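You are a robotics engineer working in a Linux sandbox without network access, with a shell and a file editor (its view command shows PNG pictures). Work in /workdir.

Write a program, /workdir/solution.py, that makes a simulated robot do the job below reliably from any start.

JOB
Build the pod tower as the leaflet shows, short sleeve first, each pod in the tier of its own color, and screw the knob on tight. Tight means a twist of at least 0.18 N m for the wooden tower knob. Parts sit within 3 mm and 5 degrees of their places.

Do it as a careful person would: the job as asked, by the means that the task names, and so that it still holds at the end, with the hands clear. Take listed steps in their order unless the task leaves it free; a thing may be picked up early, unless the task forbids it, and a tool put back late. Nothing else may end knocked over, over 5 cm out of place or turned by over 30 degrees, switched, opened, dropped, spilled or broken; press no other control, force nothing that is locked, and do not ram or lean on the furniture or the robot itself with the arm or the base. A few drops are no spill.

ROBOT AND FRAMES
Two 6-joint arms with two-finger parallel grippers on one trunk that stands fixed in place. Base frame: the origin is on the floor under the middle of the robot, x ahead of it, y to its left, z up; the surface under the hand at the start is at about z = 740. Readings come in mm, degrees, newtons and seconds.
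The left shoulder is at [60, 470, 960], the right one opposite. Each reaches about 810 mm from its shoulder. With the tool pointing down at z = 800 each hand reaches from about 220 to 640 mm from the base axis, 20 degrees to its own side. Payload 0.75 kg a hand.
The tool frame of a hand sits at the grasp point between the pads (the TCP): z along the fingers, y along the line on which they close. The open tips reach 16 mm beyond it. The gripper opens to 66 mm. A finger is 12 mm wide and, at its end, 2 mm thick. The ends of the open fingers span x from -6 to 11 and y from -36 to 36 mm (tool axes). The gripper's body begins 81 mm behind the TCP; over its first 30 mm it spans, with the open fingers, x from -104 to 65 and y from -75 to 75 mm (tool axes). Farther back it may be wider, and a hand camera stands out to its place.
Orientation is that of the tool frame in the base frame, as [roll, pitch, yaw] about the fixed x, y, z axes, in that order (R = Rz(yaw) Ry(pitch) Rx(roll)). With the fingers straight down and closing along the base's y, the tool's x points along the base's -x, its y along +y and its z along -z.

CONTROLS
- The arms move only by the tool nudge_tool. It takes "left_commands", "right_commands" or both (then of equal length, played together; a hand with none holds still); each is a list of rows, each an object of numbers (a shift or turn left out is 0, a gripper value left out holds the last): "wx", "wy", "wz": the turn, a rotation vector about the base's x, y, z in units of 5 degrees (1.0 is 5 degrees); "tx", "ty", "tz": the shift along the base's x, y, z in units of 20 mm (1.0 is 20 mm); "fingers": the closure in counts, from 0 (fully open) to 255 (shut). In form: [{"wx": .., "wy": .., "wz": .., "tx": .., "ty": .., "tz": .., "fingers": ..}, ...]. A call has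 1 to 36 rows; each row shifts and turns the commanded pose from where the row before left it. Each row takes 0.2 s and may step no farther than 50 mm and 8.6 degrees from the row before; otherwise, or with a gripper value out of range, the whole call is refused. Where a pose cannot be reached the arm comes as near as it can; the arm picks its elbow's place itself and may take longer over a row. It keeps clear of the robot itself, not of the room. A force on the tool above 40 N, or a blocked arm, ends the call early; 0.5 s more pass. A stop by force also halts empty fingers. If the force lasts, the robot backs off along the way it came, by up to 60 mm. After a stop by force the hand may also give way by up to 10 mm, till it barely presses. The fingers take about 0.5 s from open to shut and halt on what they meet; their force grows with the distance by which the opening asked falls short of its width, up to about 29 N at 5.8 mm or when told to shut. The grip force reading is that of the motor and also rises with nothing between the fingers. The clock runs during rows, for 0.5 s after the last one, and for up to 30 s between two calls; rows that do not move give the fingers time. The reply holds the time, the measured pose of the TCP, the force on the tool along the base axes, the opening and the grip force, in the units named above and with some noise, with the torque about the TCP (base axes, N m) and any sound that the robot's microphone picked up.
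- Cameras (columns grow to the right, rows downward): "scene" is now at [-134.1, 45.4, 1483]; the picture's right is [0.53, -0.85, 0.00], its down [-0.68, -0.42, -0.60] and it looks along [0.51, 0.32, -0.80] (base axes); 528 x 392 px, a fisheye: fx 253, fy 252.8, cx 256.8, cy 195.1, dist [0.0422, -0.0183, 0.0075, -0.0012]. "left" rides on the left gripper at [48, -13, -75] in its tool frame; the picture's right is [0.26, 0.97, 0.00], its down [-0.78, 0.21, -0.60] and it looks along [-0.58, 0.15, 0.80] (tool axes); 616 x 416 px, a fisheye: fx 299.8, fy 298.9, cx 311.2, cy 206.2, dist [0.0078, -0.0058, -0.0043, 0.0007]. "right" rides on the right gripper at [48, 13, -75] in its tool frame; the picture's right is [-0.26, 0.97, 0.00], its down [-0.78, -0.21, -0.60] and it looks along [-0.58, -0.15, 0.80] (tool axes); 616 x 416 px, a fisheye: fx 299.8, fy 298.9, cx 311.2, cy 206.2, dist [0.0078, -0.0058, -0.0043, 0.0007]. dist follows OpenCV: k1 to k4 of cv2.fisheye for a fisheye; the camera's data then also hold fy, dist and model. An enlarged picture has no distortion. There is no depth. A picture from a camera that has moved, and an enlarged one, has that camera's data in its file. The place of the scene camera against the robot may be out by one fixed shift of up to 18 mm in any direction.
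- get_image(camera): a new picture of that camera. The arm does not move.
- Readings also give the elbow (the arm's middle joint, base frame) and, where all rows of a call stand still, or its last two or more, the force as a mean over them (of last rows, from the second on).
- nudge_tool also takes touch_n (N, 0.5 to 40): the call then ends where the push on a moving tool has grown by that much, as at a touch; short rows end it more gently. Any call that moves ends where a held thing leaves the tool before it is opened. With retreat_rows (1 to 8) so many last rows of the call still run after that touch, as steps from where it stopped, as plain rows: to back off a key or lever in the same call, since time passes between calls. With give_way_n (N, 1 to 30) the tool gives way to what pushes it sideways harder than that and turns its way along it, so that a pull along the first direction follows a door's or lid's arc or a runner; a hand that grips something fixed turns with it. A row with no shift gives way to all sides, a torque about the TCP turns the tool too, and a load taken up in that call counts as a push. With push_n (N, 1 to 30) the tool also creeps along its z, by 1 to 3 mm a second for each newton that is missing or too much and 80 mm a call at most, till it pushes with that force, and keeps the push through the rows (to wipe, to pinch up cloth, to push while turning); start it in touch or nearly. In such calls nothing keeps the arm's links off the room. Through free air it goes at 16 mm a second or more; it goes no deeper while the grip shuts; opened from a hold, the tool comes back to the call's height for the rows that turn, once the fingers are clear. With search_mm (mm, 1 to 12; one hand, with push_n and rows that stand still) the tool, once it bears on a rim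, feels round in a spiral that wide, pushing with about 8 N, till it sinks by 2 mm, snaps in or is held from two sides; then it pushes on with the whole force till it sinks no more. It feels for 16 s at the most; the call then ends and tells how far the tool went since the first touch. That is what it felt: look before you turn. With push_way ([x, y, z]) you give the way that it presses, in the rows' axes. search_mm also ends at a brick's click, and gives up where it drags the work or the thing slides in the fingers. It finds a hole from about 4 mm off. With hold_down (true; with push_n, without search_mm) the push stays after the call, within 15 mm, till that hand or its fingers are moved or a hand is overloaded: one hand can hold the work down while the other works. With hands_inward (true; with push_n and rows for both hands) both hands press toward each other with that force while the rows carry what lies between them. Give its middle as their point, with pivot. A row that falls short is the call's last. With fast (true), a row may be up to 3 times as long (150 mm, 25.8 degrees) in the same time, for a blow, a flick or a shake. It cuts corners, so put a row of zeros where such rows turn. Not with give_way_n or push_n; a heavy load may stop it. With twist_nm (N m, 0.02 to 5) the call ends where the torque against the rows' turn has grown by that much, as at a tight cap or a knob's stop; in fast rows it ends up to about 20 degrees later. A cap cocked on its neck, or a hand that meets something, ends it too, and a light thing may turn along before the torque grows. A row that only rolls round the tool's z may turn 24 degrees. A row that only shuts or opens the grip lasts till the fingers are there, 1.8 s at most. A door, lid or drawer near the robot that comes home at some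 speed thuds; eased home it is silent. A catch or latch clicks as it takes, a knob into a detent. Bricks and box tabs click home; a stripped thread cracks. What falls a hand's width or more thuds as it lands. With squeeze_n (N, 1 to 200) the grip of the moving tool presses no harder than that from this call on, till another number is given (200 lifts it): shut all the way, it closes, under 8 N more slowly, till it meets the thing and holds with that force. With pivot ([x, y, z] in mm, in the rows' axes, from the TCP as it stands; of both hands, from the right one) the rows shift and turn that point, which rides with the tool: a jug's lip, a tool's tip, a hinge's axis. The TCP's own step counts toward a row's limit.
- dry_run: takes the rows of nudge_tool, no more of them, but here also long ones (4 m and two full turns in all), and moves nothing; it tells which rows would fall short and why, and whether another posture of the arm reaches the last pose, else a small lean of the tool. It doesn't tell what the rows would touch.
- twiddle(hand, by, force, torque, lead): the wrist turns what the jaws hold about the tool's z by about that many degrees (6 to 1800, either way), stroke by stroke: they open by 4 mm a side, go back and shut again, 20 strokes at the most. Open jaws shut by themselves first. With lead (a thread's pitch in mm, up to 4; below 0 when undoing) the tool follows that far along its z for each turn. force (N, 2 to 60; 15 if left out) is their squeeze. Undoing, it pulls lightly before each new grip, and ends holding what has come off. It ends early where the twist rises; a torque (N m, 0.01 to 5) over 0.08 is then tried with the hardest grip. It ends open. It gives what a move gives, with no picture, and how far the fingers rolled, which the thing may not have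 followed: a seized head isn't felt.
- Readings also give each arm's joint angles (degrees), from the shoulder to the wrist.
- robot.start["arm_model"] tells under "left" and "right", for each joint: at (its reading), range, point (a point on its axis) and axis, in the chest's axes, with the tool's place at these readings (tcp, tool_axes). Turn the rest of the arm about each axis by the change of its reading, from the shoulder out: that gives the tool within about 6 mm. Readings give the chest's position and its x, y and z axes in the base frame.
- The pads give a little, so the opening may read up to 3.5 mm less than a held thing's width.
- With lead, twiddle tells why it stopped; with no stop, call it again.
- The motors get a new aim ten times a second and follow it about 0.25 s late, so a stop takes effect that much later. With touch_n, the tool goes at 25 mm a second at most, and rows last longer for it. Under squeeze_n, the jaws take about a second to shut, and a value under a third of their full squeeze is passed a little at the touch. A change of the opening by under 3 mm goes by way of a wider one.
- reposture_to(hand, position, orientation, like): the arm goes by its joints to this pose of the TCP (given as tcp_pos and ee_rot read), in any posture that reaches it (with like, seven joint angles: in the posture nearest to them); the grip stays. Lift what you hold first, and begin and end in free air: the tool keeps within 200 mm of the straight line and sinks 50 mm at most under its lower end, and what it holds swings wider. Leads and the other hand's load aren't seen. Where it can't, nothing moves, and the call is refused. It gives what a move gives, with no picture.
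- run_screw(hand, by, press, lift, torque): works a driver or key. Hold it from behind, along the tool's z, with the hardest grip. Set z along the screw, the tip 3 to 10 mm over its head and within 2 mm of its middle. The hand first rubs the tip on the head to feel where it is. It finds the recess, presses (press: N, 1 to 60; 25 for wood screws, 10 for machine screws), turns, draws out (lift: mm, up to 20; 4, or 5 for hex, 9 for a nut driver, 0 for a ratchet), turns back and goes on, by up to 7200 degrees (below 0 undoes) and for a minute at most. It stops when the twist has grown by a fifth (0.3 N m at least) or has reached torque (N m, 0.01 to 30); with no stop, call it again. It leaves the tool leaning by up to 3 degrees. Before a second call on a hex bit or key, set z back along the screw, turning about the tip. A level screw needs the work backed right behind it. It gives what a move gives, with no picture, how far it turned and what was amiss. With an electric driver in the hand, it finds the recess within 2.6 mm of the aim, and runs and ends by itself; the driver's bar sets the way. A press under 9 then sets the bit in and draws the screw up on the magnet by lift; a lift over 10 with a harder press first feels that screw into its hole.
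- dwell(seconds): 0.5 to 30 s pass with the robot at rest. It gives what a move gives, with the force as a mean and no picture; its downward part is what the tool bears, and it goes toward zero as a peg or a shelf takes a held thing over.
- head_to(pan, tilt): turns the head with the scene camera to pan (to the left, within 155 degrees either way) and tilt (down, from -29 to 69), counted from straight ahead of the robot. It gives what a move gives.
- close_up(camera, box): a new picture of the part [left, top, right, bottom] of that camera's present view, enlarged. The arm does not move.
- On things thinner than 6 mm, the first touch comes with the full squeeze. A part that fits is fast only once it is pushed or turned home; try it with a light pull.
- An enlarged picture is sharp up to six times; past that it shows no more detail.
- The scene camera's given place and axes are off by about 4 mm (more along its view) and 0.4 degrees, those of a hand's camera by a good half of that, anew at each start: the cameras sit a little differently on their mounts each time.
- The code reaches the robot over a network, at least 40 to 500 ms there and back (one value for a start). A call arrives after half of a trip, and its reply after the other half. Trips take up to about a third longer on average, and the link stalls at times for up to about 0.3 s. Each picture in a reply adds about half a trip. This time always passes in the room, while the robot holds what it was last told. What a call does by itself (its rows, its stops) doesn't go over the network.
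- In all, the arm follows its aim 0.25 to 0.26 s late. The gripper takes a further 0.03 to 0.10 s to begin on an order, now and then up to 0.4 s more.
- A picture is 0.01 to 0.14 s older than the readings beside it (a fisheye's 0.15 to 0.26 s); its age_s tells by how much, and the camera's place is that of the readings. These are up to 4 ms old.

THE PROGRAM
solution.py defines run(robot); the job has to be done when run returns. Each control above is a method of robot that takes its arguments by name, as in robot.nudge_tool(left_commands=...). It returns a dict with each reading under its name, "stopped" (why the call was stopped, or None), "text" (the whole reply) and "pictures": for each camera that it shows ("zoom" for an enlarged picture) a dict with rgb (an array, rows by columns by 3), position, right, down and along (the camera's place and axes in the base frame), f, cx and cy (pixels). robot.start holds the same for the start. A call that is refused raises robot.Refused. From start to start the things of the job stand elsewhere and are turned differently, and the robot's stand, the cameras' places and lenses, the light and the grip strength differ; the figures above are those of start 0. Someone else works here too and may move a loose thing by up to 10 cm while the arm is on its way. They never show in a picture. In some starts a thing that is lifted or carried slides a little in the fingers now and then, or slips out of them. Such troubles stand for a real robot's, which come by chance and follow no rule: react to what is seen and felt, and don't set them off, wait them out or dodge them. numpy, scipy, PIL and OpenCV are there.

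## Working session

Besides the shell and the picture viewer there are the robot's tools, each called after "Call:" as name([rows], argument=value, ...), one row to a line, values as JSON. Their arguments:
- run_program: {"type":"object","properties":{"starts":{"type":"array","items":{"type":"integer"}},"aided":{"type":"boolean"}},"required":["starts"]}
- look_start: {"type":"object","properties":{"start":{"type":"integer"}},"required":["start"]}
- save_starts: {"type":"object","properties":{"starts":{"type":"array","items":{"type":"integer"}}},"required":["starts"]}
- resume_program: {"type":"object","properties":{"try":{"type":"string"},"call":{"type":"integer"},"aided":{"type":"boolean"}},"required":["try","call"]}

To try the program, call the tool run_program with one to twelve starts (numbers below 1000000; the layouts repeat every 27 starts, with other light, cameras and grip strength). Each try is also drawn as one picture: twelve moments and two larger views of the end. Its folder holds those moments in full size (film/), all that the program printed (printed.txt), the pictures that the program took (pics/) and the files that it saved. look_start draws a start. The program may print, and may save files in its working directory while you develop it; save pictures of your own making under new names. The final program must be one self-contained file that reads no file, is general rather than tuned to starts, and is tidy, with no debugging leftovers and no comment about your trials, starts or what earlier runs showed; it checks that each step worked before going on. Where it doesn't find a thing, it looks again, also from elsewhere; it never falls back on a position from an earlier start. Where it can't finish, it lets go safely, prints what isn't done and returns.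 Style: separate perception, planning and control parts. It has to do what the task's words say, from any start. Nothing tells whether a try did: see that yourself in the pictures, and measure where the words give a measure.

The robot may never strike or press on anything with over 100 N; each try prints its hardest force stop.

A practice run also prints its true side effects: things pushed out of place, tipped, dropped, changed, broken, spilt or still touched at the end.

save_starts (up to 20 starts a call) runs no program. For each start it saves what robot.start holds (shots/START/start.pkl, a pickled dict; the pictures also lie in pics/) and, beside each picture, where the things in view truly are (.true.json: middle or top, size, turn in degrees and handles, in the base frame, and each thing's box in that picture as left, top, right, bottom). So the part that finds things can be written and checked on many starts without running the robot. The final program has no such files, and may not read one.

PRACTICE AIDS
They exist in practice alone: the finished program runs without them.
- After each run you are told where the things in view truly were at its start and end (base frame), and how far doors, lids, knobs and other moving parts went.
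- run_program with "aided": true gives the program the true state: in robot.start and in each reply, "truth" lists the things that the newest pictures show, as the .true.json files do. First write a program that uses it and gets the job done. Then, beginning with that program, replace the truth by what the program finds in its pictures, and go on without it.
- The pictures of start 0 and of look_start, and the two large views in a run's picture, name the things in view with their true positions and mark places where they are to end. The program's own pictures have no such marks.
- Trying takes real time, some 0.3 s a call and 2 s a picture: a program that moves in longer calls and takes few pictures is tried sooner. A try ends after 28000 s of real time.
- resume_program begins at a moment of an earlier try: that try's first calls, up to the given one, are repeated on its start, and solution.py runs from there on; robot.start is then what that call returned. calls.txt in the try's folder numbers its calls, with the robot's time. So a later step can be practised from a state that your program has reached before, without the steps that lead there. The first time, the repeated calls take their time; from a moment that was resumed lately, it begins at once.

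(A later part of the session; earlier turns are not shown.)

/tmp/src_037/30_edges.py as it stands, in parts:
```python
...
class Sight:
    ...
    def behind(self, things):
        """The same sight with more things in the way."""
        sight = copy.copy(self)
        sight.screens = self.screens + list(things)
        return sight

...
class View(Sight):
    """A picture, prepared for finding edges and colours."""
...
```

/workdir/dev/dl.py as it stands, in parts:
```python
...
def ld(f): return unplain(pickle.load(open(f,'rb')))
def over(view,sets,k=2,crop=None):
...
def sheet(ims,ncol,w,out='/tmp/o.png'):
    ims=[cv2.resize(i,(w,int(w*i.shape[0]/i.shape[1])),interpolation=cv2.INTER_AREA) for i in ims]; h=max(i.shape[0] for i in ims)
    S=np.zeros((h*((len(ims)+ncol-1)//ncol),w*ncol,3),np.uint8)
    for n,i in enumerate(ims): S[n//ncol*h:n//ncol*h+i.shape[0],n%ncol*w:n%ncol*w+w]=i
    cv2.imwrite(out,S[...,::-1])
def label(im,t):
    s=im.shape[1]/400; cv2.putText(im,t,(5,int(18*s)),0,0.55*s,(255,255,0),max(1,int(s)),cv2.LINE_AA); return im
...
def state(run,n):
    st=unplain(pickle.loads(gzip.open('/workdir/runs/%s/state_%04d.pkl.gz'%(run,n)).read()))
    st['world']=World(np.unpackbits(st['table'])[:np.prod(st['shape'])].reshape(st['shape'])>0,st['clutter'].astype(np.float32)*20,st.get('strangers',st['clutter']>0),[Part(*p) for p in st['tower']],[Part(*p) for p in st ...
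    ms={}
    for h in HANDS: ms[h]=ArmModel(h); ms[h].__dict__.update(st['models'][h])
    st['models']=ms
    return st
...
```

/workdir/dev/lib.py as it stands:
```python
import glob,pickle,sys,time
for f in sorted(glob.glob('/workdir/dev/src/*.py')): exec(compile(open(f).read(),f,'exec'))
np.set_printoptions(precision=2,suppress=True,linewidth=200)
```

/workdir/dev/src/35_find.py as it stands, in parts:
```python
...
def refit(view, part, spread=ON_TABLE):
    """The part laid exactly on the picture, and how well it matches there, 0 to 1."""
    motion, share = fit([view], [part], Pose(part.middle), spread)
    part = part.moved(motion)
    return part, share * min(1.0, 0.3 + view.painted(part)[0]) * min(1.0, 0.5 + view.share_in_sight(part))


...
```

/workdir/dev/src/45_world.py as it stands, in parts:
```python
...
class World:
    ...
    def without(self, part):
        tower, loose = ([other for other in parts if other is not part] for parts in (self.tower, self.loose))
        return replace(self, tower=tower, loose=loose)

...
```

Call:
run_program(starts=[143,144,145,146,147,148], aided=true)

```text
start 143: the program ran to its end; ended at 1318 s after 654 calls; force stops 0; side effects: none; picture: runs/039_start143/film.png
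truly, at the start (base frame, mm): pod tower foot middle [521.0, 38.0, 824.0], turned 81.0 degrees; short spacer sleeve middle [393.0, 86.0, 754.0], turned -103.0 degrees; red tower tier middle [573.0, 213.0, 752.0], turned 152.0 degrees; dark roast pod middle [296.0, 200.0, 762.0], turned 177.0 degrees; dark roast pod middle [338.0, -298.0, 762.0], turned 102.0 degrees; dark roast pod middle [355.0, -21.0, 762.0], turned -82.0 degrees; dark roast pod middle [532.0, 359.0, 762.0], turned -18.0 degrees; long spacer sleeve middle [362.0, 384.0, 767.0], turned 10.0 degrees; green tower tier middle [575.0, -172.0, 752.0], turned -87.0 degrees; decaf pod middle [459.0, -133.0, 762.0], turned -1.0 degrees; decaf pod middle [334.0, 116.0, 762.0], turned -24.0 degrees; decaf pod middle [428.0, 280.0, 762.0], turned -133.0 degrees; decaf pod middle [530.0, -361.0, 762.0], turned 174.0 degrees; brass ferrule middle [297.0, -234.0, 746.0], turned 30.0 degrees; wooden tower knob middle [450.0, 187.0, 757.0], turned 142.0 degrees
truly, at the end (base frame, mm): pod tower foot middle [367.0, 74.0, 824.0], turned 80.0 degrees; red tower tier middle [368.0, 75.0, 794.0], turned 80.0 degrees; dark roast pod middle [341.0, 114.0, 782.0], turned -159.0 degrees; dark roast pod middle [396.0, 36.0, 782.0], turned -156.0 degrees; dark roast pod middle [329.0, 47.0, 782.0], turned -49.0 degrees; green tower tier middle [367.0, 74.0, 872.0], turned -101.0 degrees; decaf pod middle [394.0, 35.0, 860.0], turned 122.0 degrees; decaf pod middle [340.0, 114.0, 860.0], turned -5.0 degrees; decaf pod middle [327.0, 47.0, 860.0], turned 156.0 degrees; decaf pod middle [406.0, 101.0, 860.0], turned -17.0 degrees; brass ferrule middle [367.0, 74.0, 890.0], turned -70.0 degrees; wooden tower knob middle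 [367.0, 74.0, 913.0], turned -75.0 degrees; whole shallot middle [372.0, -501.0, 755.0], turned -20.0 degrees; brown mailer left front ear middle [343.0, -684.0, 741.0], turned to -0.0 degrees (shut 90.0, open 0.0); brown mailer left inner wall middle [443.0, -611.0, 741.0], turned to 0.0 degrees (shut 90.0, open 0.0); brown mailer left wall top middle [443.0, -645.0, 741.0], turned to 0.0 degrees (shut 90.0, open 0.0)
truly, parts that move: brown mailer left front ear turns from 90 (shut) to 0 (open) degrees: -0 at the start, -0 to -0 on the way, -0 at the end; brown mailer left inner wall turns from 90 (shut) to 0 (open) degrees: 0 at the start, 0 to 0 on the way, 0 at the end; brown mailer left wall top turns from 90 (shut) to 0 (open) degrees: 0 at the start, 0 to 0 on the way, 0 at the end
Setback: could not grip the red tier.
Setback: the long sleeve slipped out of the fingers.
Setback: the green tier slipped out of the fingers.
The tower is built and the knob is tight.

start 144: the program ran to its end; ended at 1315 s after 613 calls; force stops 0; side effects: none; picture: runs/039_start144/film.png
truly, at the start (base frame, mm): pod tower foot middle [553.0, 70.0, 824.0], turned -163.0 degrees; short spacer sleeve middle [434.0, 162.0, 754.0], turned -49.0 degrees; red tower tier middle [587.0, 251.0, 752.0], turned 64.0 degrees; dark roast pod middle [442.0, 272.0, 762.0], turned -100.0 degrees; dark roast pod middle [446.0, -371.0, 762.0], turned -83.0 degrees; dark roast pod middle [281.0, -80.0, 762.0], turned 173.0 degrees; dark roast pod middle [525.0, 377.0, 762.0], turned -82.0 degrees; long spacer sleeve middle [356.0, 16.0, 767.0], turned -120.0 degrees; green tower tier middle [556.0, -141.0, 752.0], turned -104.0 degrees; decaf pod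 middle [362.0, -57.0, 762.0], turned -145.0 degrees; decaf pod middle [390.0, 354.0, 762.0], turned -62.0 degrees; decaf pod middle [318.0, 142.0, 762.0], turned 157.0 degrees; decaf pod middle [489.0, -265.0, 762.0], turned 43.0 degrees; brass ferrule middle [324.0, -198.0, 746.0], turned 140.0 degrees; wooden tower knob middle [439.0, -108.0, 757.0], turned 58.0 degrees; whole shallot middle [372.0, -451.0, 755.0], turned -20.0 degrees
truly, at the end (base frame, mm): pod tower foot middle [372.0, 30.0, 824.0], turned -152.0 degrees; red tower tier middle [372.0, 30.0, 794.0], turned 29.0 degrees; dark roast pod middle [385.0, 77.0, 782.0], turned 61.0 degrees; dark roast pod middle [359.0, -15.0, 782.0], turned 107.0 degrees; dark roast pod middle [418.0, 17.0, 782.0], turned 81.0 degrees; dark roast pod middle [327.0, 43.0, 782.0], turned 61.0 degrees; green tower tier middle [372.0, 30.0, 872.0], turned -154.0 degrees; decaf pod middle [326.0, 46.0, 860.0], turned -79.0 degrees; decaf pod middle [387.0, 75.0, 860.0], turned -141.0 degrees; decaf pod middle [416.0, 14.0, 860.0], turned -52.0 degrees; decaf pod middle [357.0, -15.0, 860.0], turned 15.0 degrees; brass ferrule middle [372.0, 30.0, 890.0], turned 46.0 degrees; wooden tower knob middle [372.0, 30.0, 913.0], turned -49.0 degrees; whole shallot middle [372.0, -451.0, 755.0], turned -20.0 degrees; brown mailer left front ear middle [343.0, -634.0, 741.0], turned to -0.0 degrees (shut 90.0, open 0.0); brown mailer left inner wall middle [443.0, -561.0, 741.0], turned to 0.0 degrees (shut 90.0, open 0.0)
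truly, parts that move: brown mailer left front ear turns from 90 (shut) to 0 (open) degrees: -0 at the start, -0 to -0 on the way, -0 at the end; brown mailer left inner wall turns from 90 (shut) to 0 (open) degrees: 0 at the start, 0 to 0 on the way, 0 at the end
Setback: the knob slipped out of the fingers.
The tower is built and the knob is tight.

start 145: the program ran to its end; ended at 2247 s after 966 calls; force stops 0; side effects: none; picture: runs/039_start145/film.png
truly, at the start (base frame, mm): pod tower foot middle [548.0, 72.0, 824.0], turned 160.0 degrees; short spacer sleeve middle [312.0, 1.0, 754.0], turned -94.0 degrees; red tower tier middle [586.0, 353.0, 752.0], turned 65.0 degrees; dark roast pod middle [414.0, 232.0, 762.0], turned -81.0 degrees; dark roast pod middle [346.0, -162.0, 762.0], turned 60.0 degrees; dark roast pod middle [430.0, -195.0, 762.0], turned 80.0 degrees; dark roast pod middle [444.0, 393.0, 762.0], turned -178.0 degrees; long spacer sleeve middle [439.0, 72.0, 767.0], turned -102.0 degrees; green tower tier middle [575.0, -181.0, 752.0], turned -30.0 degrees; decaf pod middle [396.0, -66.0, 762.0], turned -134.0 degrees; decaf pod middle [338.0, 428.0, 762.0], turned -13.0 degrees; decaf pod middle [314.0, -85.0, 762.0], turned 103.0 degrees; decaf pod middle [461.0, -332.0, 762.0], turned 160.0 degrees; brass ferrule middle [342.0, -340.0, 746.0], turned 158.0 degrees; wooden tower knob middle [557.0, -54.0, 757.0], turned -168.0 degrees; whole shallot middle [372.0, -451.0, 755.0], turned -20.0 degrees
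truly, at the end (base frame, mm): pod tower foot middle [370.0, 93.0, 824.0], turned 161.0 degrees; red tower tier middle [371.0, 93.0, 794.0], turned -19.0 degrees; dark roast pod middle [348.0, 136.0, 782.0], turned -54.0 degrees; dark roast pod middle [328.0, 72.0, 782.0], turned -143.0 degrees; dark roast pod middle [393.0, 51.0, 782.0], turned 32.0 degrees; dark roast pod middle [413.0, 115.0, 782.0], turned -91.0 degrees; green tower tier middle [370.0, 93.0, 872.0], turned -19.0 degrees; decaf pod middle [391.0, 50.0, 860.0], turned -116.0 degrees; decaf pod middle [413.0, 114.0, 860.0], turned 128.0 degrees; decaf pod middle [327.0, 71.0, 860.0], turned -141.0 degrees; decaf pod middle [348.0, 136.0, 860.0], turned -19.0 degrees; brass ferrule middle [155.0, 57.0, 52.0], turned 100.0 degrees; wooden tower knob middle [336.0, 278.0, 757.0], turned 86.0 degrees; whole shallot middle [372.0, -451.0, 755.0], turned -20.0 degrees; brown mailer left front ear middle [343.0, -634.0, 741.0], turned to -0.0 degrees (shut 90.0, open 0.0); brown mailer left inner wall middle [443.0, -561.0, 741.0], turned to 0.0 degrees (shut 90.0, open 0.0)
truly, parts that move: brown mailer left lid wing turns from 90 (shut) to 0 (open) degrees: 0 at the start, 0 to 0 on the way, 0 at the end; brown mailer left back ear turns from 90 (shut) to 0 (open) degrees: 0 at the start, 0 to 0 on the way, 0 at the end; brown mailer left front ear turns from 90 (shut) to 0 (open) degrees: -0 at the start, -0 to -0 on the way, -0 at the end; brown mailer left inner wall turns from 90 (shut) to 0 (open) degrees: 0 at the start, 0 to 0 on the way, 0 at the end
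Setback: the long sleeve slipped out of the fingers.
Setback: the green pod slipped out of the fingers.
Setback: the ferrule slipped out of the fingers.
Setback: could not find the ferrule.
Setback: could not find the ferrule.
Setback: could not find the ferrule.
Setback: could not find the ferrule.
Setback: could not find the ferrule.
Setback: could not find the ferrule.
Setback: could not find the ferrule.
Stopped: could not find the ferrule. Not done: ferrule, knob, screwing the knob down tight.

start 146: the program ran to its end; ended at 1773 s after 749 calls; force stops 0; side effects: none; picture: runs/039_start146/film.png
truly, at the start (base frame, mm): pod tower foot middle [583.0, 76.0, 824.0], turned -79.0 degrees; short spacer sleeve middle [356.0, 133.0, 754.0], turned 38.0 degrees; red tower tier middle [599.0, 320.0, 752.0], turned -149.0 degrees; dark roast pod middle [392.0, 243.0, 762.0], turned 90.0 degrees; dark roast pod middle [401.0, -134.0, 762.0], turned 3.0 degrees; dark roast pod middle [507.0, -230.0, 762.0], turned 175.0 degrees; dark roast pod middle [466.0, 362.0, 762.0], turned 136.0 degrees; long spacer sleeve middle [483.0, 189.0, 767.0], turned 51.0 degrees; green tower tier middle [580.0, -80.0, 752.0], turned 91.0 degrees; decaf pod middle [393.0, -246.0, 762.0], turned -82.0 degrees; decaf pod middle [366.0, 327.0, 762.0], turned -12.0 degrees; decaf pod middle [440.0, 109.0, 762.0], turned -73.0 degrees; decaf pod middle [333.0, 60.0, 762.0], turned 140.0 degrees; brass ferrule middle [469.0, -81.0, 746.0], turned 171.0 degrees; wooden tower knob middle [449.0, 13.0, 757.0], turned 27.0 degrees
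truly, at the end (base frame, mm): pod tower foot middle [373.0, 76.0, 824.0], turned -79.0 degrees; red tower tier middle [374.0, 76.0, 794.0], turned -169.0 degrees; dark roast pod middle [347.0, 37.0, 782.0], turned -79.0 degrees; dark roast pod middle [335.0, 103.0, 782.0], turned -90.0 degrees; dark roast pod middle [414.0, 49.0, 782.0], turned 124.0 degrees; dark roast pod middle [401.0, 116.0, 782.0], turned 135.0 degrees; green tower tier middle [374.0, 76.0, 872.0], turned -169.0 degrees; decaf pod middle [348.0, 36.0, 860.0], turned 169.0 degrees; decaf pod middle [400.0, 116.0, 860.0], turned 77.0 degrees; decaf pod middle [334.0, 103.0, 860.0], turned -45.0 degrees; decaf pod middle [414.0, 49.0, 860.0], turned 85.0 degrees; brass ferrule middle [374.0, 77.0, 890.0], turned 109.0 degrees; wooden tower knob middle [373.0, 76.0, 913.0], turned 84.0 degrees; whole shallot middle [372.0, -451.0, 755.0], turned -20.0 degrees; brown mailer left front ear middle [343.0, -634.0, 741.0], turned to -0.0 degrees (shut 90.0, open 0.0); brown mailer left inner wall middle [443.0, -561.0, 741.0], turned to 0.0 degrees (shut 90.0, open 0.0)
truly, parts that move: brown mailer left front ear turns from 90 (shut) to 0 (open) degrees: -0 at the start, -0 to -0 on the way, -0 at the end; brown mailer left inner wall turns from 90 (shut) to 0 (open) degrees: 0 at the start, 0 to 0 on the way, 0 at the end
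Setback: the knob slipped out of the fingers.
Setback: the short sleeve slipped out of the fingers.
Setback: the red pod is no longer where it was.
Setback: the green tier slipped out of the fingers.
Setback: the green pod slipped out of the fingers.
Setback: the ferrule slipped out of the fingers.
Setback: could not get the ferrule over the stud.
Setback: the ferrule slipped out of the fingers.
The tower is built and the knob is tight.

start 147: the program ran to its end; ended at 1353 s after 686 calls; force stops 0; side effects: none; picture: runs/039_start147/film.png
truly, at the start (base frame, mm): pod tower foot middle [533.0, -74.0, 824.0], turned -164.0 degrees; short spacer sleeve middle [432.0, 65.0, 754.0], turned 44.0 degrees; red tower tier middle [560.0, 150.0, 752.0], turned 1.0 degrees; dark roast pod middle [354.0, 60.0, 762.0], turned 88.0 degrees; dark roast pod middle [290.0, -238.0, 762.0], turned 33.0 degrees; dark roast pod middle [378.0, -254.0, 762.0], turned 38.0 degrees; dark roast pod middle [309.0, 360.0, 762.0], turned -104.0 degrees; long spacer sleeve middle [288.0, 227.0, 767.0], turned -68.0 degrees; green tower tier middle [531.0, -298.0, 752.0], turned -151.0 degrees; decaf pod middle [380.0, -50.0, 762.0], turned 161.0 degrees; decaf pod middle [587.0, 262.0, 762.0], turned -109.0 degrees; decaf pod middle [414.0, 182.0, 762.0], turned 132.0 degrees; decaf pod middle [304.0, -366.0, 762.0], turned -10.0 degrees; brass ferrule middle [280.0, -39.0, 746.0], turned 173.0 degrees; wooden tower knob middle [361.0, -124.0, 757.0], turned -47.0 degrees
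truly, at the end (base frame, mm): pod tower foot middle [392.0, -67.0, 824.0], turned -161.0 degrees; short spacer sleeve middle [391.0, -67.0, 768.0], turned 134.0 degrees; red tower tier middle [391.0, -67.0, 794.0], turned -72.0 degrees; dark roast pod middle [413.0, -24.0, 782.0], turned -63.0 degrees; dark roast pod middle [435.0, -89.0, 782.0], turned -9.0 degrees; dark roast pod middle [348.0, -46.0, 782.0], turned 88.0 degrees; dark roast pod middle [369.0, -109.0, 782.0], turned -171.0 degrees; long spacer sleeve middle [392.0, -68.0, 833.0], turned -36.0 degrees; green tower tier middle [392.0, -67.0, 872.0], turned 108.0 degrees; decaf pod middle [349.0, -46.0, 860.0], turned 148.0 degrees; decaf pod middle [370.0, -110.0, 860.0], turned 120.0 degrees; decaf pod middle [413.0, -25.0, 860.0], turned -31.0 degrees; decaf pod middle [435.0, -89.0, 860.0], turned -149.0 degrees; brass ferrule middle [392.0, -67.0, 890.0], turned -122.0 degrees; wooden tower knob middle [392.0, -67.0, 913.0], turned -15.0 degrees; whole shallot middle [322.0, -501.0, 755.0], turned -20.0 degrees
Setback: the knob slipped out of the fingers.
Setback: the red pod slipped out of the fingers.
Setback: the long sleeve slipped out of the fingers.
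Setback: the green tier slipped out of the fingers.
The tower is built and the knob is tight.

start 148: the program ran to its end; ended at 1489 s after 697 calls; force stops 1, the hardest at 42 N; side effects: none; picture: runs/039_start148/film.png
truly, at the start (base frame, mm): pod tower foot middle [437.0, 146.0, 824.0], turned 179.0 degrees; short spacer sleeve middle [581.0, 138.0, 754.0], turned 96.0 degrees; red tower tier middle [594.0, 277.0, 752.0], turned 0.0 degrees; dark roast pod middle [434.0, -80.0, 762.0], turned -127.0 degrees; dark roast pod middle [563.0, -199.0, 762.0], turned -150.0 degrees; dark roast pod middle [389.0, -171.0, 762.0], turned -57.0 degrees; dark roast pod middle [312.0, 80.0, 762.0], turned -46.0 degrees; long spacer sleeve middle [363.0, -44.0, 767.0], turned -178.0 degrees; green tower tier middle [580.0, -62.0, 752.0], turned 75.0 degrees; decaf pod middle [312.0, -124.0, 762.0], turned 71.0 degrees; decaf pod middle [378.0, 484.0, 762.0], turned 8.0 degrees; decaf pod middle [453.0, 433.0, 762.0], turned 69.0 degrees; decaf pod middle [523.0, -293.0, 762.0], turned -147.0 degrees; brass ferrule middle [597.0, 81.0, 746.0], turned 130.0 degrees; wooden tower knob middle [464.0, 302.0, 757.0], turned 129.0 degrees; whole shallot middle [372.0, -401.0, 755.0], turned -20.0 degrees
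truly, at the end (base frame, mm): pod tower foot middle [363.0, 72.0, 824.0], turned 177.0 degrees; red tower tier middle [363.0, 72.0, 794.0], turned 88.0 degrees; dark roast pod middle [398.0, 106.0, 782.0], turned 96.0 degrees; dark roast pod middle [331.0, 108.0, 782.0], turned 150.0 degrees; dark roast pod middle [396.0, 37.0, 782.0], turned -72.0 degrees; dark roast pod middle [329.0, 39.0, 782.0], turned 26.0 degrees; green tower tier middle [363.0, 72.0, 872.0], turned 91.0 degrees; decaf pod middle [398.0, 38.0, 860.0], turned -32.0 degrees; decaf pod middle [329.0, 105.0, 860.0], turned -172.0 degrees; decaf pod middle [329.0, 38.0, 860.0], turned -10.0 degrees; decaf pod middle [398.0, 106.0, 860.0], turned 4.0 degrees; brass ferrule middle [364.0, 71.0, 890.0], turned 95.0 degrees; wooden tower knob middle [363.0, 72.0, 913.0], turned -10.0 degrees; brown mailer left front ear middle [343.0, -584.0, 741.0], turned to -0.0 degrees (shut 90.0, open 0.0); whole shallot middle [372.0, -401.0, 755.0], turned -20.0 degrees; brown mailer left wall top middle [443.0, -545.0, 741.0], turned to 0.0 degrees (shut 90.0, open 0.0)
truly, parts that move: brown mailer left front ear turns from 90 (shut) to 0 (open) degrees: -0 at the start, -0 to -0 on the way, -0 at the end; brown mailer left wall top turns from 90 (shut) to 0 (open) degrees: 0 at the start, 0 to 0 on the way, 0 at the end; brown mailer left inner wall turns from 90 (shut) to 0 (open) degrees: 0 at the start, 0 to 0 on the way, 0 at the end
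Setback: the long sleeve slipped out of the fingers.
Setback: could not grip the long sleeve.
Setback: the long sleeve is no longer where it was.
Setback: the long sleeve slipped out of the fingers.
Setback: the long sleeve is no longer where it was.
Setback: the ferrule slipped out of the fingers.
The tower is built and the knob is tight.
```

```bash
cd /workdir/runs; grep -h -A3 "FUMBLE" 039*/log.txt | grep -E "FUMBLE|survey" | sed 's/foot err[^|]*//' | cut -c1-190; echo; grep -A40 "FUMBLE" 039_start148/log.txt | sed 's/foot err[^|]*//' | cut -c1-170 | head -70
```

```text
 317   635   STOP FUMBLE at [363.1 386.8 929.5]
 322   642 survey  => tower 7 loose 8 missing [] | 
 360   706 FUMBLE over red tier@[364.8  72.  782. ] from [338.6  45.1 939.5]
 476  1006   STOP FUMBLE at [475.3 303.2 861.2]
 481  1012 survey  => tower 14 loose 1 missing [] | 
 467   905   STOP FUMBLE at [328.9 110.7 953.7]
 472   912 survey  => tower 13 loose 1 missing ['ferrule'] | | TRUE ferrule [([155.0, 57.0, 52.0], 0)] change 885 (2s)
  95   258   STOP FUMBLE at [488.2 205.1 890. ]
 100   264 survey  => tower 1 loose 13 missing ['long sleeve'] | | TRUE long sleeve [([473.0, 227.0, 750.0], 90)] | FALLEN knob@[542.2 254.3 750.4] lean 72 change 2449 (6s)
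 176   475   STOP FUMBLE at [370.8  30.8 970.9]
 181   482 survey  => tower 1 loose 14 missing [] | | FALLEN long sleeve@[468.5 199.5 749.9] lean 89 | FALLEN short sleeve@[301.8  52.  750.5] lean 90 change 6569 (3s)
 569  1363   STOP FUMBLE at [468.6 -76.8 967.2]
 574  1370 survey  => tower 13 loose 2 missing [] | | FALLEN ferrule@[ 573.3 -172.4  754. ] lean 90 change 351 (3s)
  75   198   STOP FUMBLE at [ 334.5 -137.5  818.2]
  80   203 survey  => tower 1 loose 14 missing [] | 
 354   718   STOP FUMBLE at [389.1 -63.8 974.4]
 359   725 survey  => tower 7 loose 8 missing [] | | FALLEN long sleeve@[533.5  24.8 750.5] lean 90 change 609 (4s)
 242   506   STOP FUMBLE at [340.8  39.4 977. ]
 247   511 survey  => tower 7 loose 8 missing [] | | BAD [('long sleeve', 'err [-7.3 17.7  0.5] lean 90.0/90')] | FALLEN long sleeve@[419.7   9.6 750.5] lean 90 change 1644 (4s)
 347   785   STOP FUMBLE at [372.3   6.9 934.2]
 352   791 survey  => tower 7 loose 8 missing [] | | BAD [('long sleeve', 'err [ 2.2 54.1  0.5] lean 90.0/90')] | FALLEN long sleeve@[369.4   9.1 750.5] lean 90 change 6938 (4s)
 556  1198   STOP FUMBLE at [597.7  85.3 884. ]
 561  1204 survey  => tower 13 loose 2 missing [] | 

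 242   506   STOP FUMBLE at [340.8  39.4 977. ]
 242   506   NOTE heard thud
 243   507   SETBACK the long sleeve slipped out of the fingers
 247   511 survey  => tower 7 loose 8 missing [] | | BAD [('long sleeve', 'err [-7.3 17.7  0.5] lean 90.0/90')] | FALLEN long sleeve@[419.7   9.6 750.5] lean 90 change 16
 247   511 square_up right P[362.6  -0.5 787.2] t20 [0. 1. 0.]
 250   524   sight_tower  => 0.85 tip moved [ 0.1 -0.5  1.3] yaw 0.1 err [ 2.3 -0.1  1.3] yaw -0.7 
 251   527   settle  => True miss [ 0.7  0.3 -0.6] 
 257   541 survey  => tower 7 loose 8 missing [] | | BAD [('long sleeve', 'err [-7.  17.7  0.5] lean 90.0/90')] | FALLEN long sleeve@[420.6   9.4 750.5] lean 90 change 31
 257   541 plan_nearing  => T(long sleeve@[420.6   9.4 750.5] tilt27 cost2.0 Pl(right table [380. -80. 740.] rel0)) 
 257   541 pick T(long sleeve@[420.6   9.4 750.5] tilt27 cost2.0 Pl(right table [380. -80. 740.] rel0))
 261   553   sight_part long sleeve@[420.6   9.4 750.5] => 0.60 moved [-7.1  0.2 -0.9] err [-13.8  17.8  -0.4] lean 90.1/90 
 270   564     STOP stopped in row 2 (right hand): the force on the tool passed its limit at 42 N (the readings are from after the stop); the commanded pose is now the me
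 270   564   settle  => False miss [3.3 4.5 7.3] 
 273   568   SETBACK could not grip the long sleeve
 278   576 survey  => tower 7 loose 8 missing [] | | BAD [('long sleeve', 'err [12.4 36.   0.5] lean 90.0/90')] | FALLEN long sleeve@[434.9 -14.8 750.5] lean 90 change 36
 278   576   plan_standing  => None (9s)
 278   576 plan_nearing  => T(long sleeve@[434.9 -14.8 750.5] tilt18 cost1.7 Pl(right table [ 366.5 -103.4  750.5] rel0)) (23s)
 278   576 pick T(long sleeve@[434.9 -14.8 750.5] tilt18 cost1.7 Pl(right table [ 366.5 -103.4  750.5] rel0))
 282   613   sight_part long sleeve@[434.9 -14.8 750.5] => 0.31 moved [-1.3  2.   0.1] err [10.6 38.1  0.6] lean 90.0/90 
 282   613   doubt long sleeve@[434.9 -14.8 750.5]
 282   613   SETBACK the long sleeve is no longer where it was
 287   622 survey  => tower 7 loose 7 missing ['long sleeve'] | | TRUE long sleeve [([425.0, -24.0, 750.0], 90)] change 4370 (3s)
 287   622 seek long sleeve
 287   622   inspect long sleeve [774 456]
 297   648     find_stray  => 0.78 long sleeve@[400.6 -20.9 748.5] err [ 2.4 -0.  -0.9] lean 88.8/90 places 4 (10s)
 301   664 survey  => tower 7 loose 8 missing [] | | FALLEN long sleeve@[400.5 -21.  748.5] lean 89 change 4370 
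 301   664   plan_standing  => None (11s)
 301   664 plan_nearing  => T(long sleeve@[400.5 -21.  748.5] tilt10 cost0.9 Pl(right table [ 366.5 -103.4  750.5] rel0)) (23s)
 301   664 pick T(long sleeve@[400.5 -21.  748.5] tilt10 cost0.9 Pl(right table [ 366.5 -103.4  750.5] rel0))
 304   696   sight_part long sleeve@[400.5 -21.  748.5] => 0.81 moved [0.3 3.3 0.3] err [ 2.6  2.9 -0.6] lean 88.8/90 
 306   699   settle  => True miss [0.4 0.2 0.9] 
 307   700   fingers  => 18.9 
 308   702 place Pl(right table [ 366.5 -103.4  750.5] rel0)
 310   706   sight_load  => 0.89 moved [-0.8  0.1 -0.2] turned [-0.  -1.  -0.3] err [ 1.6  1.3 -0.7] lean 89.2/89 
 312   710   settle  => True miss [ 0.8 -0.6  0.2] 
 313   712   lower  => True miss [-1.3 -1.2  1. ] F [-1.4, -1.4, 4.7] 
 320   722 survey  => tower 7 loose 8 missing [] | | FALLEN long sleeve@[388.5 -58.5 750.5] lean 90 change 5338 
 320   722 plan_nearing  => T(long sleeve@[388.5 -58.5 750.5] tilt25 cost6.8 Pl(left table [380. -80. 794.] rel3)) 
 320   722 pick T(long sleeve@[388.5 -58.5 750.5] tilt25 cost6.8 Pl(left table [380. -80. 794.] rel3))
 323   732   sight_part long sleeve@[388.5 -58.5 750.5] => 0.81 moved [ 2.2 -0.6 -1.1] err [ 1.1 -0.4 -0.6] lean 89.9/90 
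 326   736   settle  => True miss [-0.2 -0.6 -0. ] 
--
 347   785   STOP FUMBLE at [372.3   6.9 934.2]
 347   785   NOTE heard thud
 348   786   SETBACK the long sleeve slipped out of the fingers
 352   791 survey  => tower 7 loose 8 missing [] | | BAD [('long sleeve', 'err [ 2.2 54.1  0.5] lean 90.0/90')] | FALLEN long sleeve@[369.4   9.1 750.5] lean 90 change 69
 352   791 pick T(long sleeve@[369.4   9.1 750.5] tilt30 cost2.2 Pl(right post [365.6  72.8 806. ] rel0))
 355   803   sight_part long sleeve@[369.4   9.1 750.5] => 0.27 moved [ 9.4 -0.4 -0.1] err [11.4 53.8  0.4] lean 90.0/90 
 355   803   doubt long sleeve@[369.4   9.1 750.5]
 355   803   SETBACK the long sleeve is no longer where it was
 359   810 survey  => tower 7 loose 7 missing ['long sleeve'] | | TRUE long sleeve [([366.0, -72.0, 750.0], 90)] change 7494 (3s)
 359   810 seek long sleeve
 359   810   inspect long sleeve [821 533]
 369   841     find_stray  => 0.73 long sleeve@[370.8 -46.4 749.3] err [ 0.5 -1.1 -0.7] lean 90.1/90 places 2 (6s)
 373   854 survey  => tower 7 loose 8 missing [] | | FALLEN long sleeve@[371.5 -45.8 749.3] lean 90 change 7494 
 373   854 plan_nearing  => T(long sleeve@[371.5 -45.8 749.3] tilt29 cost1.9 Pl(right table [380. -80. 740.] rel0)) 
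 373   854 pick T(long sleeve@[371.5 -45.8 749.3] tilt29 cost1.9 Pl(right table [380. -80. 740.] rel0))
 376   864   sight_part long sleeve@[371.5 -45.8 749.3] => 0.63 moved [ 2.8 -0.7 -0.5] err [ 3.8 -1.2 -1.2] lean 90.1/90 
 378   868   settle  => True miss [-0.3  0.   0.3] 
 379   869   fingers  => 19.6 
 380   871 place Pl(right table [380. -80. 740.] rel0)
 383   881   sight_load  => 0.87 moved [-0.8 -0.5  1.3] turned [ 0.2 -0.4 -0.2] err [0.7 1.5 0.5] lean 0.1/179 
 385   884   settle  => True miss [ 0.3  0.7 -0.8] 
 386   887   lower  => True miss [0.5 0.1 2. ] F [-2.0, -1.6, 2.7] 
 393   897 survey  => tower 7 loose 8 missing [] 
 393   897 pick T(long sleeve@[379.9 -82.  740. ] tilt30 cost0.6 Pl(right post [365.7  72.8 806. ] rel0))
 396   907   sight_part long sleeve@[379.9 -82.  740. ] => 0.86 moved [ 0.6  2.1 -0.9]  
 398   910   settle  => True miss [ 0.2 -0.  -0.6] 
 399   911   fingers  => 18.5 
 400   913 place Pl(right post [365.7  72.8 806. ] rel0)
```

```bash
cd /workdir/runs; grep -B7 -A12 "ferrule slipped" 039_start145/log.txt | sed 's/foot err[^|]*//' | cut -c1-170; echo;  grep -B3 -A45 -m1 "ferrule slipped" 039_start146/log.txt | sed 's/foot err[^|]*//' | cut -c1-170; echo; grep -B6 -A4 "could not grip" 039_start143/log.txt | cut -c1-170
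```

```text
 457   880 pick T(ferrule@[ 349.2 -336.8  740. ] tilt30 cost0.3 Pl(right post [375.   95.9 884. ] rel0))
 460   890   sight_part ferrule@[ 349.2 -336.8  740. ] => 0.86 moved [-0.7  0.9  0.6] err [6.5 4.  0.6] 
 462   893   settle  => True miss [ 0.3 -0.9 -1.1] 
 463   894   fingers  => 25.1 
 464   896 place Pl(right post [375.   95.9 884. ] rel0)
 467   905   STOP FUMBLE at [328.9 110.7 953.7]
 467   905   NOTE heard thud, thud
 468   906   SETBACK the ferrule slipped out of the fingers
 472   912 survey  => tower 13 loose 1 missing ['ferrule'] | | TRUE ferrule [([155.0, 57.0, 52.0], 0)] change 885 (2s)
 472   912 seek ferrule
 472   912   inspect ferrule [686 400]
 482   942     find_stray  => 0.25 ferrule@[386.1  60.2 880.2] err [229.1   8.5 826. ] lean 110.8/0 places 1 (5s)
 482   942   inspect ferrule [686 373]
 493   983     find_stray  => 0.37 ferrule@[419.1  57.9 870.9] err [258.1   1.3 818.8] lean 91.2/0 places 1 (4s)
 493   983   inspect ferrule [609 374]
 502  1004     find_stray  => 0.27 ferrule@[409.9 129.2 872.9] err [249.3  74.1 820. ] lean 98.6/0 places 1 (5s)
 539  1098   SETBACK could not find the ferrule
 543  1102 survey  => tower 13 loose 1 missing ['ferrule'] | | TRUE ferrule [([155.0, 57.0, 52.0], 0)] change 885 (2s)
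 543  1102 seek ferrule
 543  1102   inspect ferrule [686 400]

 567  1358   fingers  => 25.2 
 568  1360 place Pl(right post [368.6  76.3 884. ] rel0)
 569  1363   STOP FUMBLE at [468.6 -76.8 967.2]
 570  1365   SETBACK the ferrule slipped out of the fingers
 574  1370 survey  => tower 13 loose 2 missing [] | | FALLEN ferrule@[ 573.3 -172.4  754. ] lean 90 change 351 (3s)
 574  1370 pick T(ferrule@[ 573.3 -172.4  754. ] tilt30 cost1.6 Pl(right post [368.6  76.3 884. ] rel3))
 578  1385   sight_part ferrule@[ 573.3 -172.4  754. ] => 0.67 moved [ 1.8 -1.  -1.2] err [-6.4 -1.4 -0.2] lean 90.0/90 
 581  1391   settle  => True miss [-0.3  0.8 -0.9] 
 582  1392   fingers  => 25.1 
 583  1394 place Pl(right post [368.6  76.3 884. ] rel3)
 590  1410   sight_load  => 0.68 moved [-0.4  0.1 -1.1] turned [ 0.1 -1.8 -0.2] err [-4.  -1.5  0.5] lean 2.2/1 
 590  1410   sight_tower  => 0.73 tip moved [-1.9 -0.1  0.9] yaw -0.2 err [-6.2  0.2  0.9] yaw 0.1 
 595  1418   glide  => True miss [ 0.3 -0.1 -0.6] 
 598  1426   lower  => False miss [1.1 0.5 6.8] F [-4.2, -9.0, 9.8] 
 598  1426   SETBACK could not get the ferrule over the stud
 603  1433 survey  => tower 13 loose 1 missing [] | 
 603  1433 place Pl(right post [368.6  76.3 884. ] rel3)
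 604  1442   STOP stopped in row 22 (right hand): the held thing left the tool; the commanded pose is now the measured one
 604  1442   NOTE heard thud
 605  1443   SETBACK the ferrule slipped out of the fingers
 609  1449 survey  => tower 13 loose 2 missing [] | 
 609  1449 pick T(ferrule@[ 360.2 -200.2  740. ] tilt30 cost0.7 Pl(right post [368.7  76.4 884. ] rel0))
 613  1464   sight_part ferrule@[ 360.2 -200.2  740. ] => 0.85 moved [-0.6  0.  -0.3] err [-7.5 -0.2 -0.3] 
 622  1477   settle  => True miss [-0.3 -0.1 -1.1] 
 623  1478   fingers  => 25.2 
 624  1481 place Pl(right post [368.7  76.4 884. ] rel0)
 630  1492   sight_load  => 0.86 moved [ 0.7  0.9 -1.9] turned [ 0.2 -0.3 -0.1] err [-6.2 -0.1  0.4] 
 630  1492   sight_tower  => 0.76 tip moved [-1.5 -0.1  0.8] yaw -0.2 err [-5.9  0.3  0.8] yaw 0.1 
 637  1502   glide  => True miss [-0.3 -0.6 -3.3] 
 638  1503   lower  => True miss [0.7 0.4 3.9] F [-0.1, 0.2, 0.5] 
 639  1503   sight_load  => 0.92 moved [ 0.6  0.1 -0.3] turned [ 0.2  0.5 -0.1] err [-6.5 -0.6  0.6] lean 0.9/1 
 640  1506   lower  => True miss [-0.3  0.   1.4] F [-1.1, -2.3, -0.2] 
 647  1517   seating  => 0.86 moved [-0.5  0.6 -0.7] yaw -0.0 err [-4.9 -0.1 -0.7] 
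 647  1517 survey  => tower 14 loose 1 missing [] | 
 647  1517 pick T(knob@[520.5 418.8 740. ] tilt0 cost0.2 Pl(left thread [368.6  76.4 896. ] rel0))
 650  1526   sight_part knob@[520.5 418.8 740. ] => 0.90 moved [-0.6  0.7 -0.3] err [-6.1  1.4 -0.3] 
 652  1531   settle  => True miss [-0.6 -0.4 -0.3] 
 653  1533   fingers  => 32.2 
 654  1535 place Pl(left thread [368.6  76.4 896. ] rel0)
 660  1546   sight_load  => 0.93 moved [ 1.1 -0.3 -1.2] turned [-0.  -0.4  0. ] err [-6.8 -0.2  0.1] 
 660  1546   sight_tower  => 0.73 tip moved [-2.  -0.7  1.1] yaw 0.0 err [-6.4 -0.4  1.1] yaw 0.3 
 664  1552   glide  => True miss [-0.3  0.3 -0.9] 
 665  1553   lower  => True miss [-0.2  0.3  1.1] F [0.7, -0.6, 0.1] 
 666  1553   sight_load  => 0.92 moved [-0.3  0.   0.2] turned [ 0.1  0.3 -0. ] err [-7.1  0.2  0.9] lean 1.0/1 
 666  1553   catch_thread left [366.6  75.6 910.1]
 668  1564     stroke  => True twist 0.00 q5 -160 z 930.9 
 669  1564     sight_load  => 0.86 moved [ 0.5 -0.1 -0. ] turned [-0.4  0.3 -0. ] err [-6.4  0.1  0.5] 
 669  1564   turn_knob left knob@[366.6  76.2 901.5]
 674  1579     sight_part knob@[366.6  76.2 901.5] => 0.84 moved [ 0.1 -0.2 -0.1] err [-6.4  0.1  0.3] 

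 166   365   seating  => 0.84 moved [0.1 0.1 0.1] yaw -0.0 err [-3.2 -2.7  0.1] 
 166   365 survey  => tower 2 loose 13 missing [] | foot err [-3.2 -1.9 -0. ] yaw -0.1 skews [] 
 166   365 pick T(red tier@[570.2 210.  740. ] tilt20 cost1.8 Pl(left post [364.8  72.1 782. ] rel40))
 169   372   sight_part red tier@[570.2 210.  740. ] => 0.85 moved [-2.  -9.6  0.1] err [ 8.3 36.4  0.1] yaw -0.4 
 171   375   settle  => True miss [-0.2 -0.2  0. ] 
 172   376   fingers  => 0.0 
 175   380   SETBACK could not grip the red tier
 179   384 survey  => tower 2 loose 13 missing [] | foot err [-3.2 -1.9 -0. ] yaw -0.1 skews [] (2s)
 179   384 pick T(red tier@[548.1 124.4 740. ] tilt20 cost2.1 Pl(left post [364.8  72.1 782. ] rel40))
 182   392   sight_part red tier@[548.1 124.4 740. ] => 0.83 moved [ 0.4  0.4 -0.5] err [-2.5 -2.2 -0.5] yaw -0.1 
 184   396   settle  => True miss [ 0.2 -0.6  0.1] 
```

```bash
cd /workdir; cat > /tmp/t31.py <<'EOF'
exec(open('/workdir/dev/dl.py').read())
ims=[]
for n in (247,278,352):
    st=state('039_start148',n); w=st['world']; p=[p for p in w.loose if p.kind=='long sleeve'][0]; v=View(st['scene'])
    vb=v.behind(w.without(p).parts)
    ims.append(label(over(vb,[([p],(255,255,0))],3,130),'%d %.2f'%(n,refit(vb,p)[1])))
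for n in (261,282,355):
    (v,p),r,truth=ld('runs/039_start148/part_%04d.pkl'%n)
    ims.append(label(over(v,[([p],(255,255,0)),([r[0]],(255,0,255))],2,130),'%d %.2f'%(n,r[1])))
sheet(ims,3,480)
EOF
python3 /tmp/t31.py
```

```text
(no output)
```

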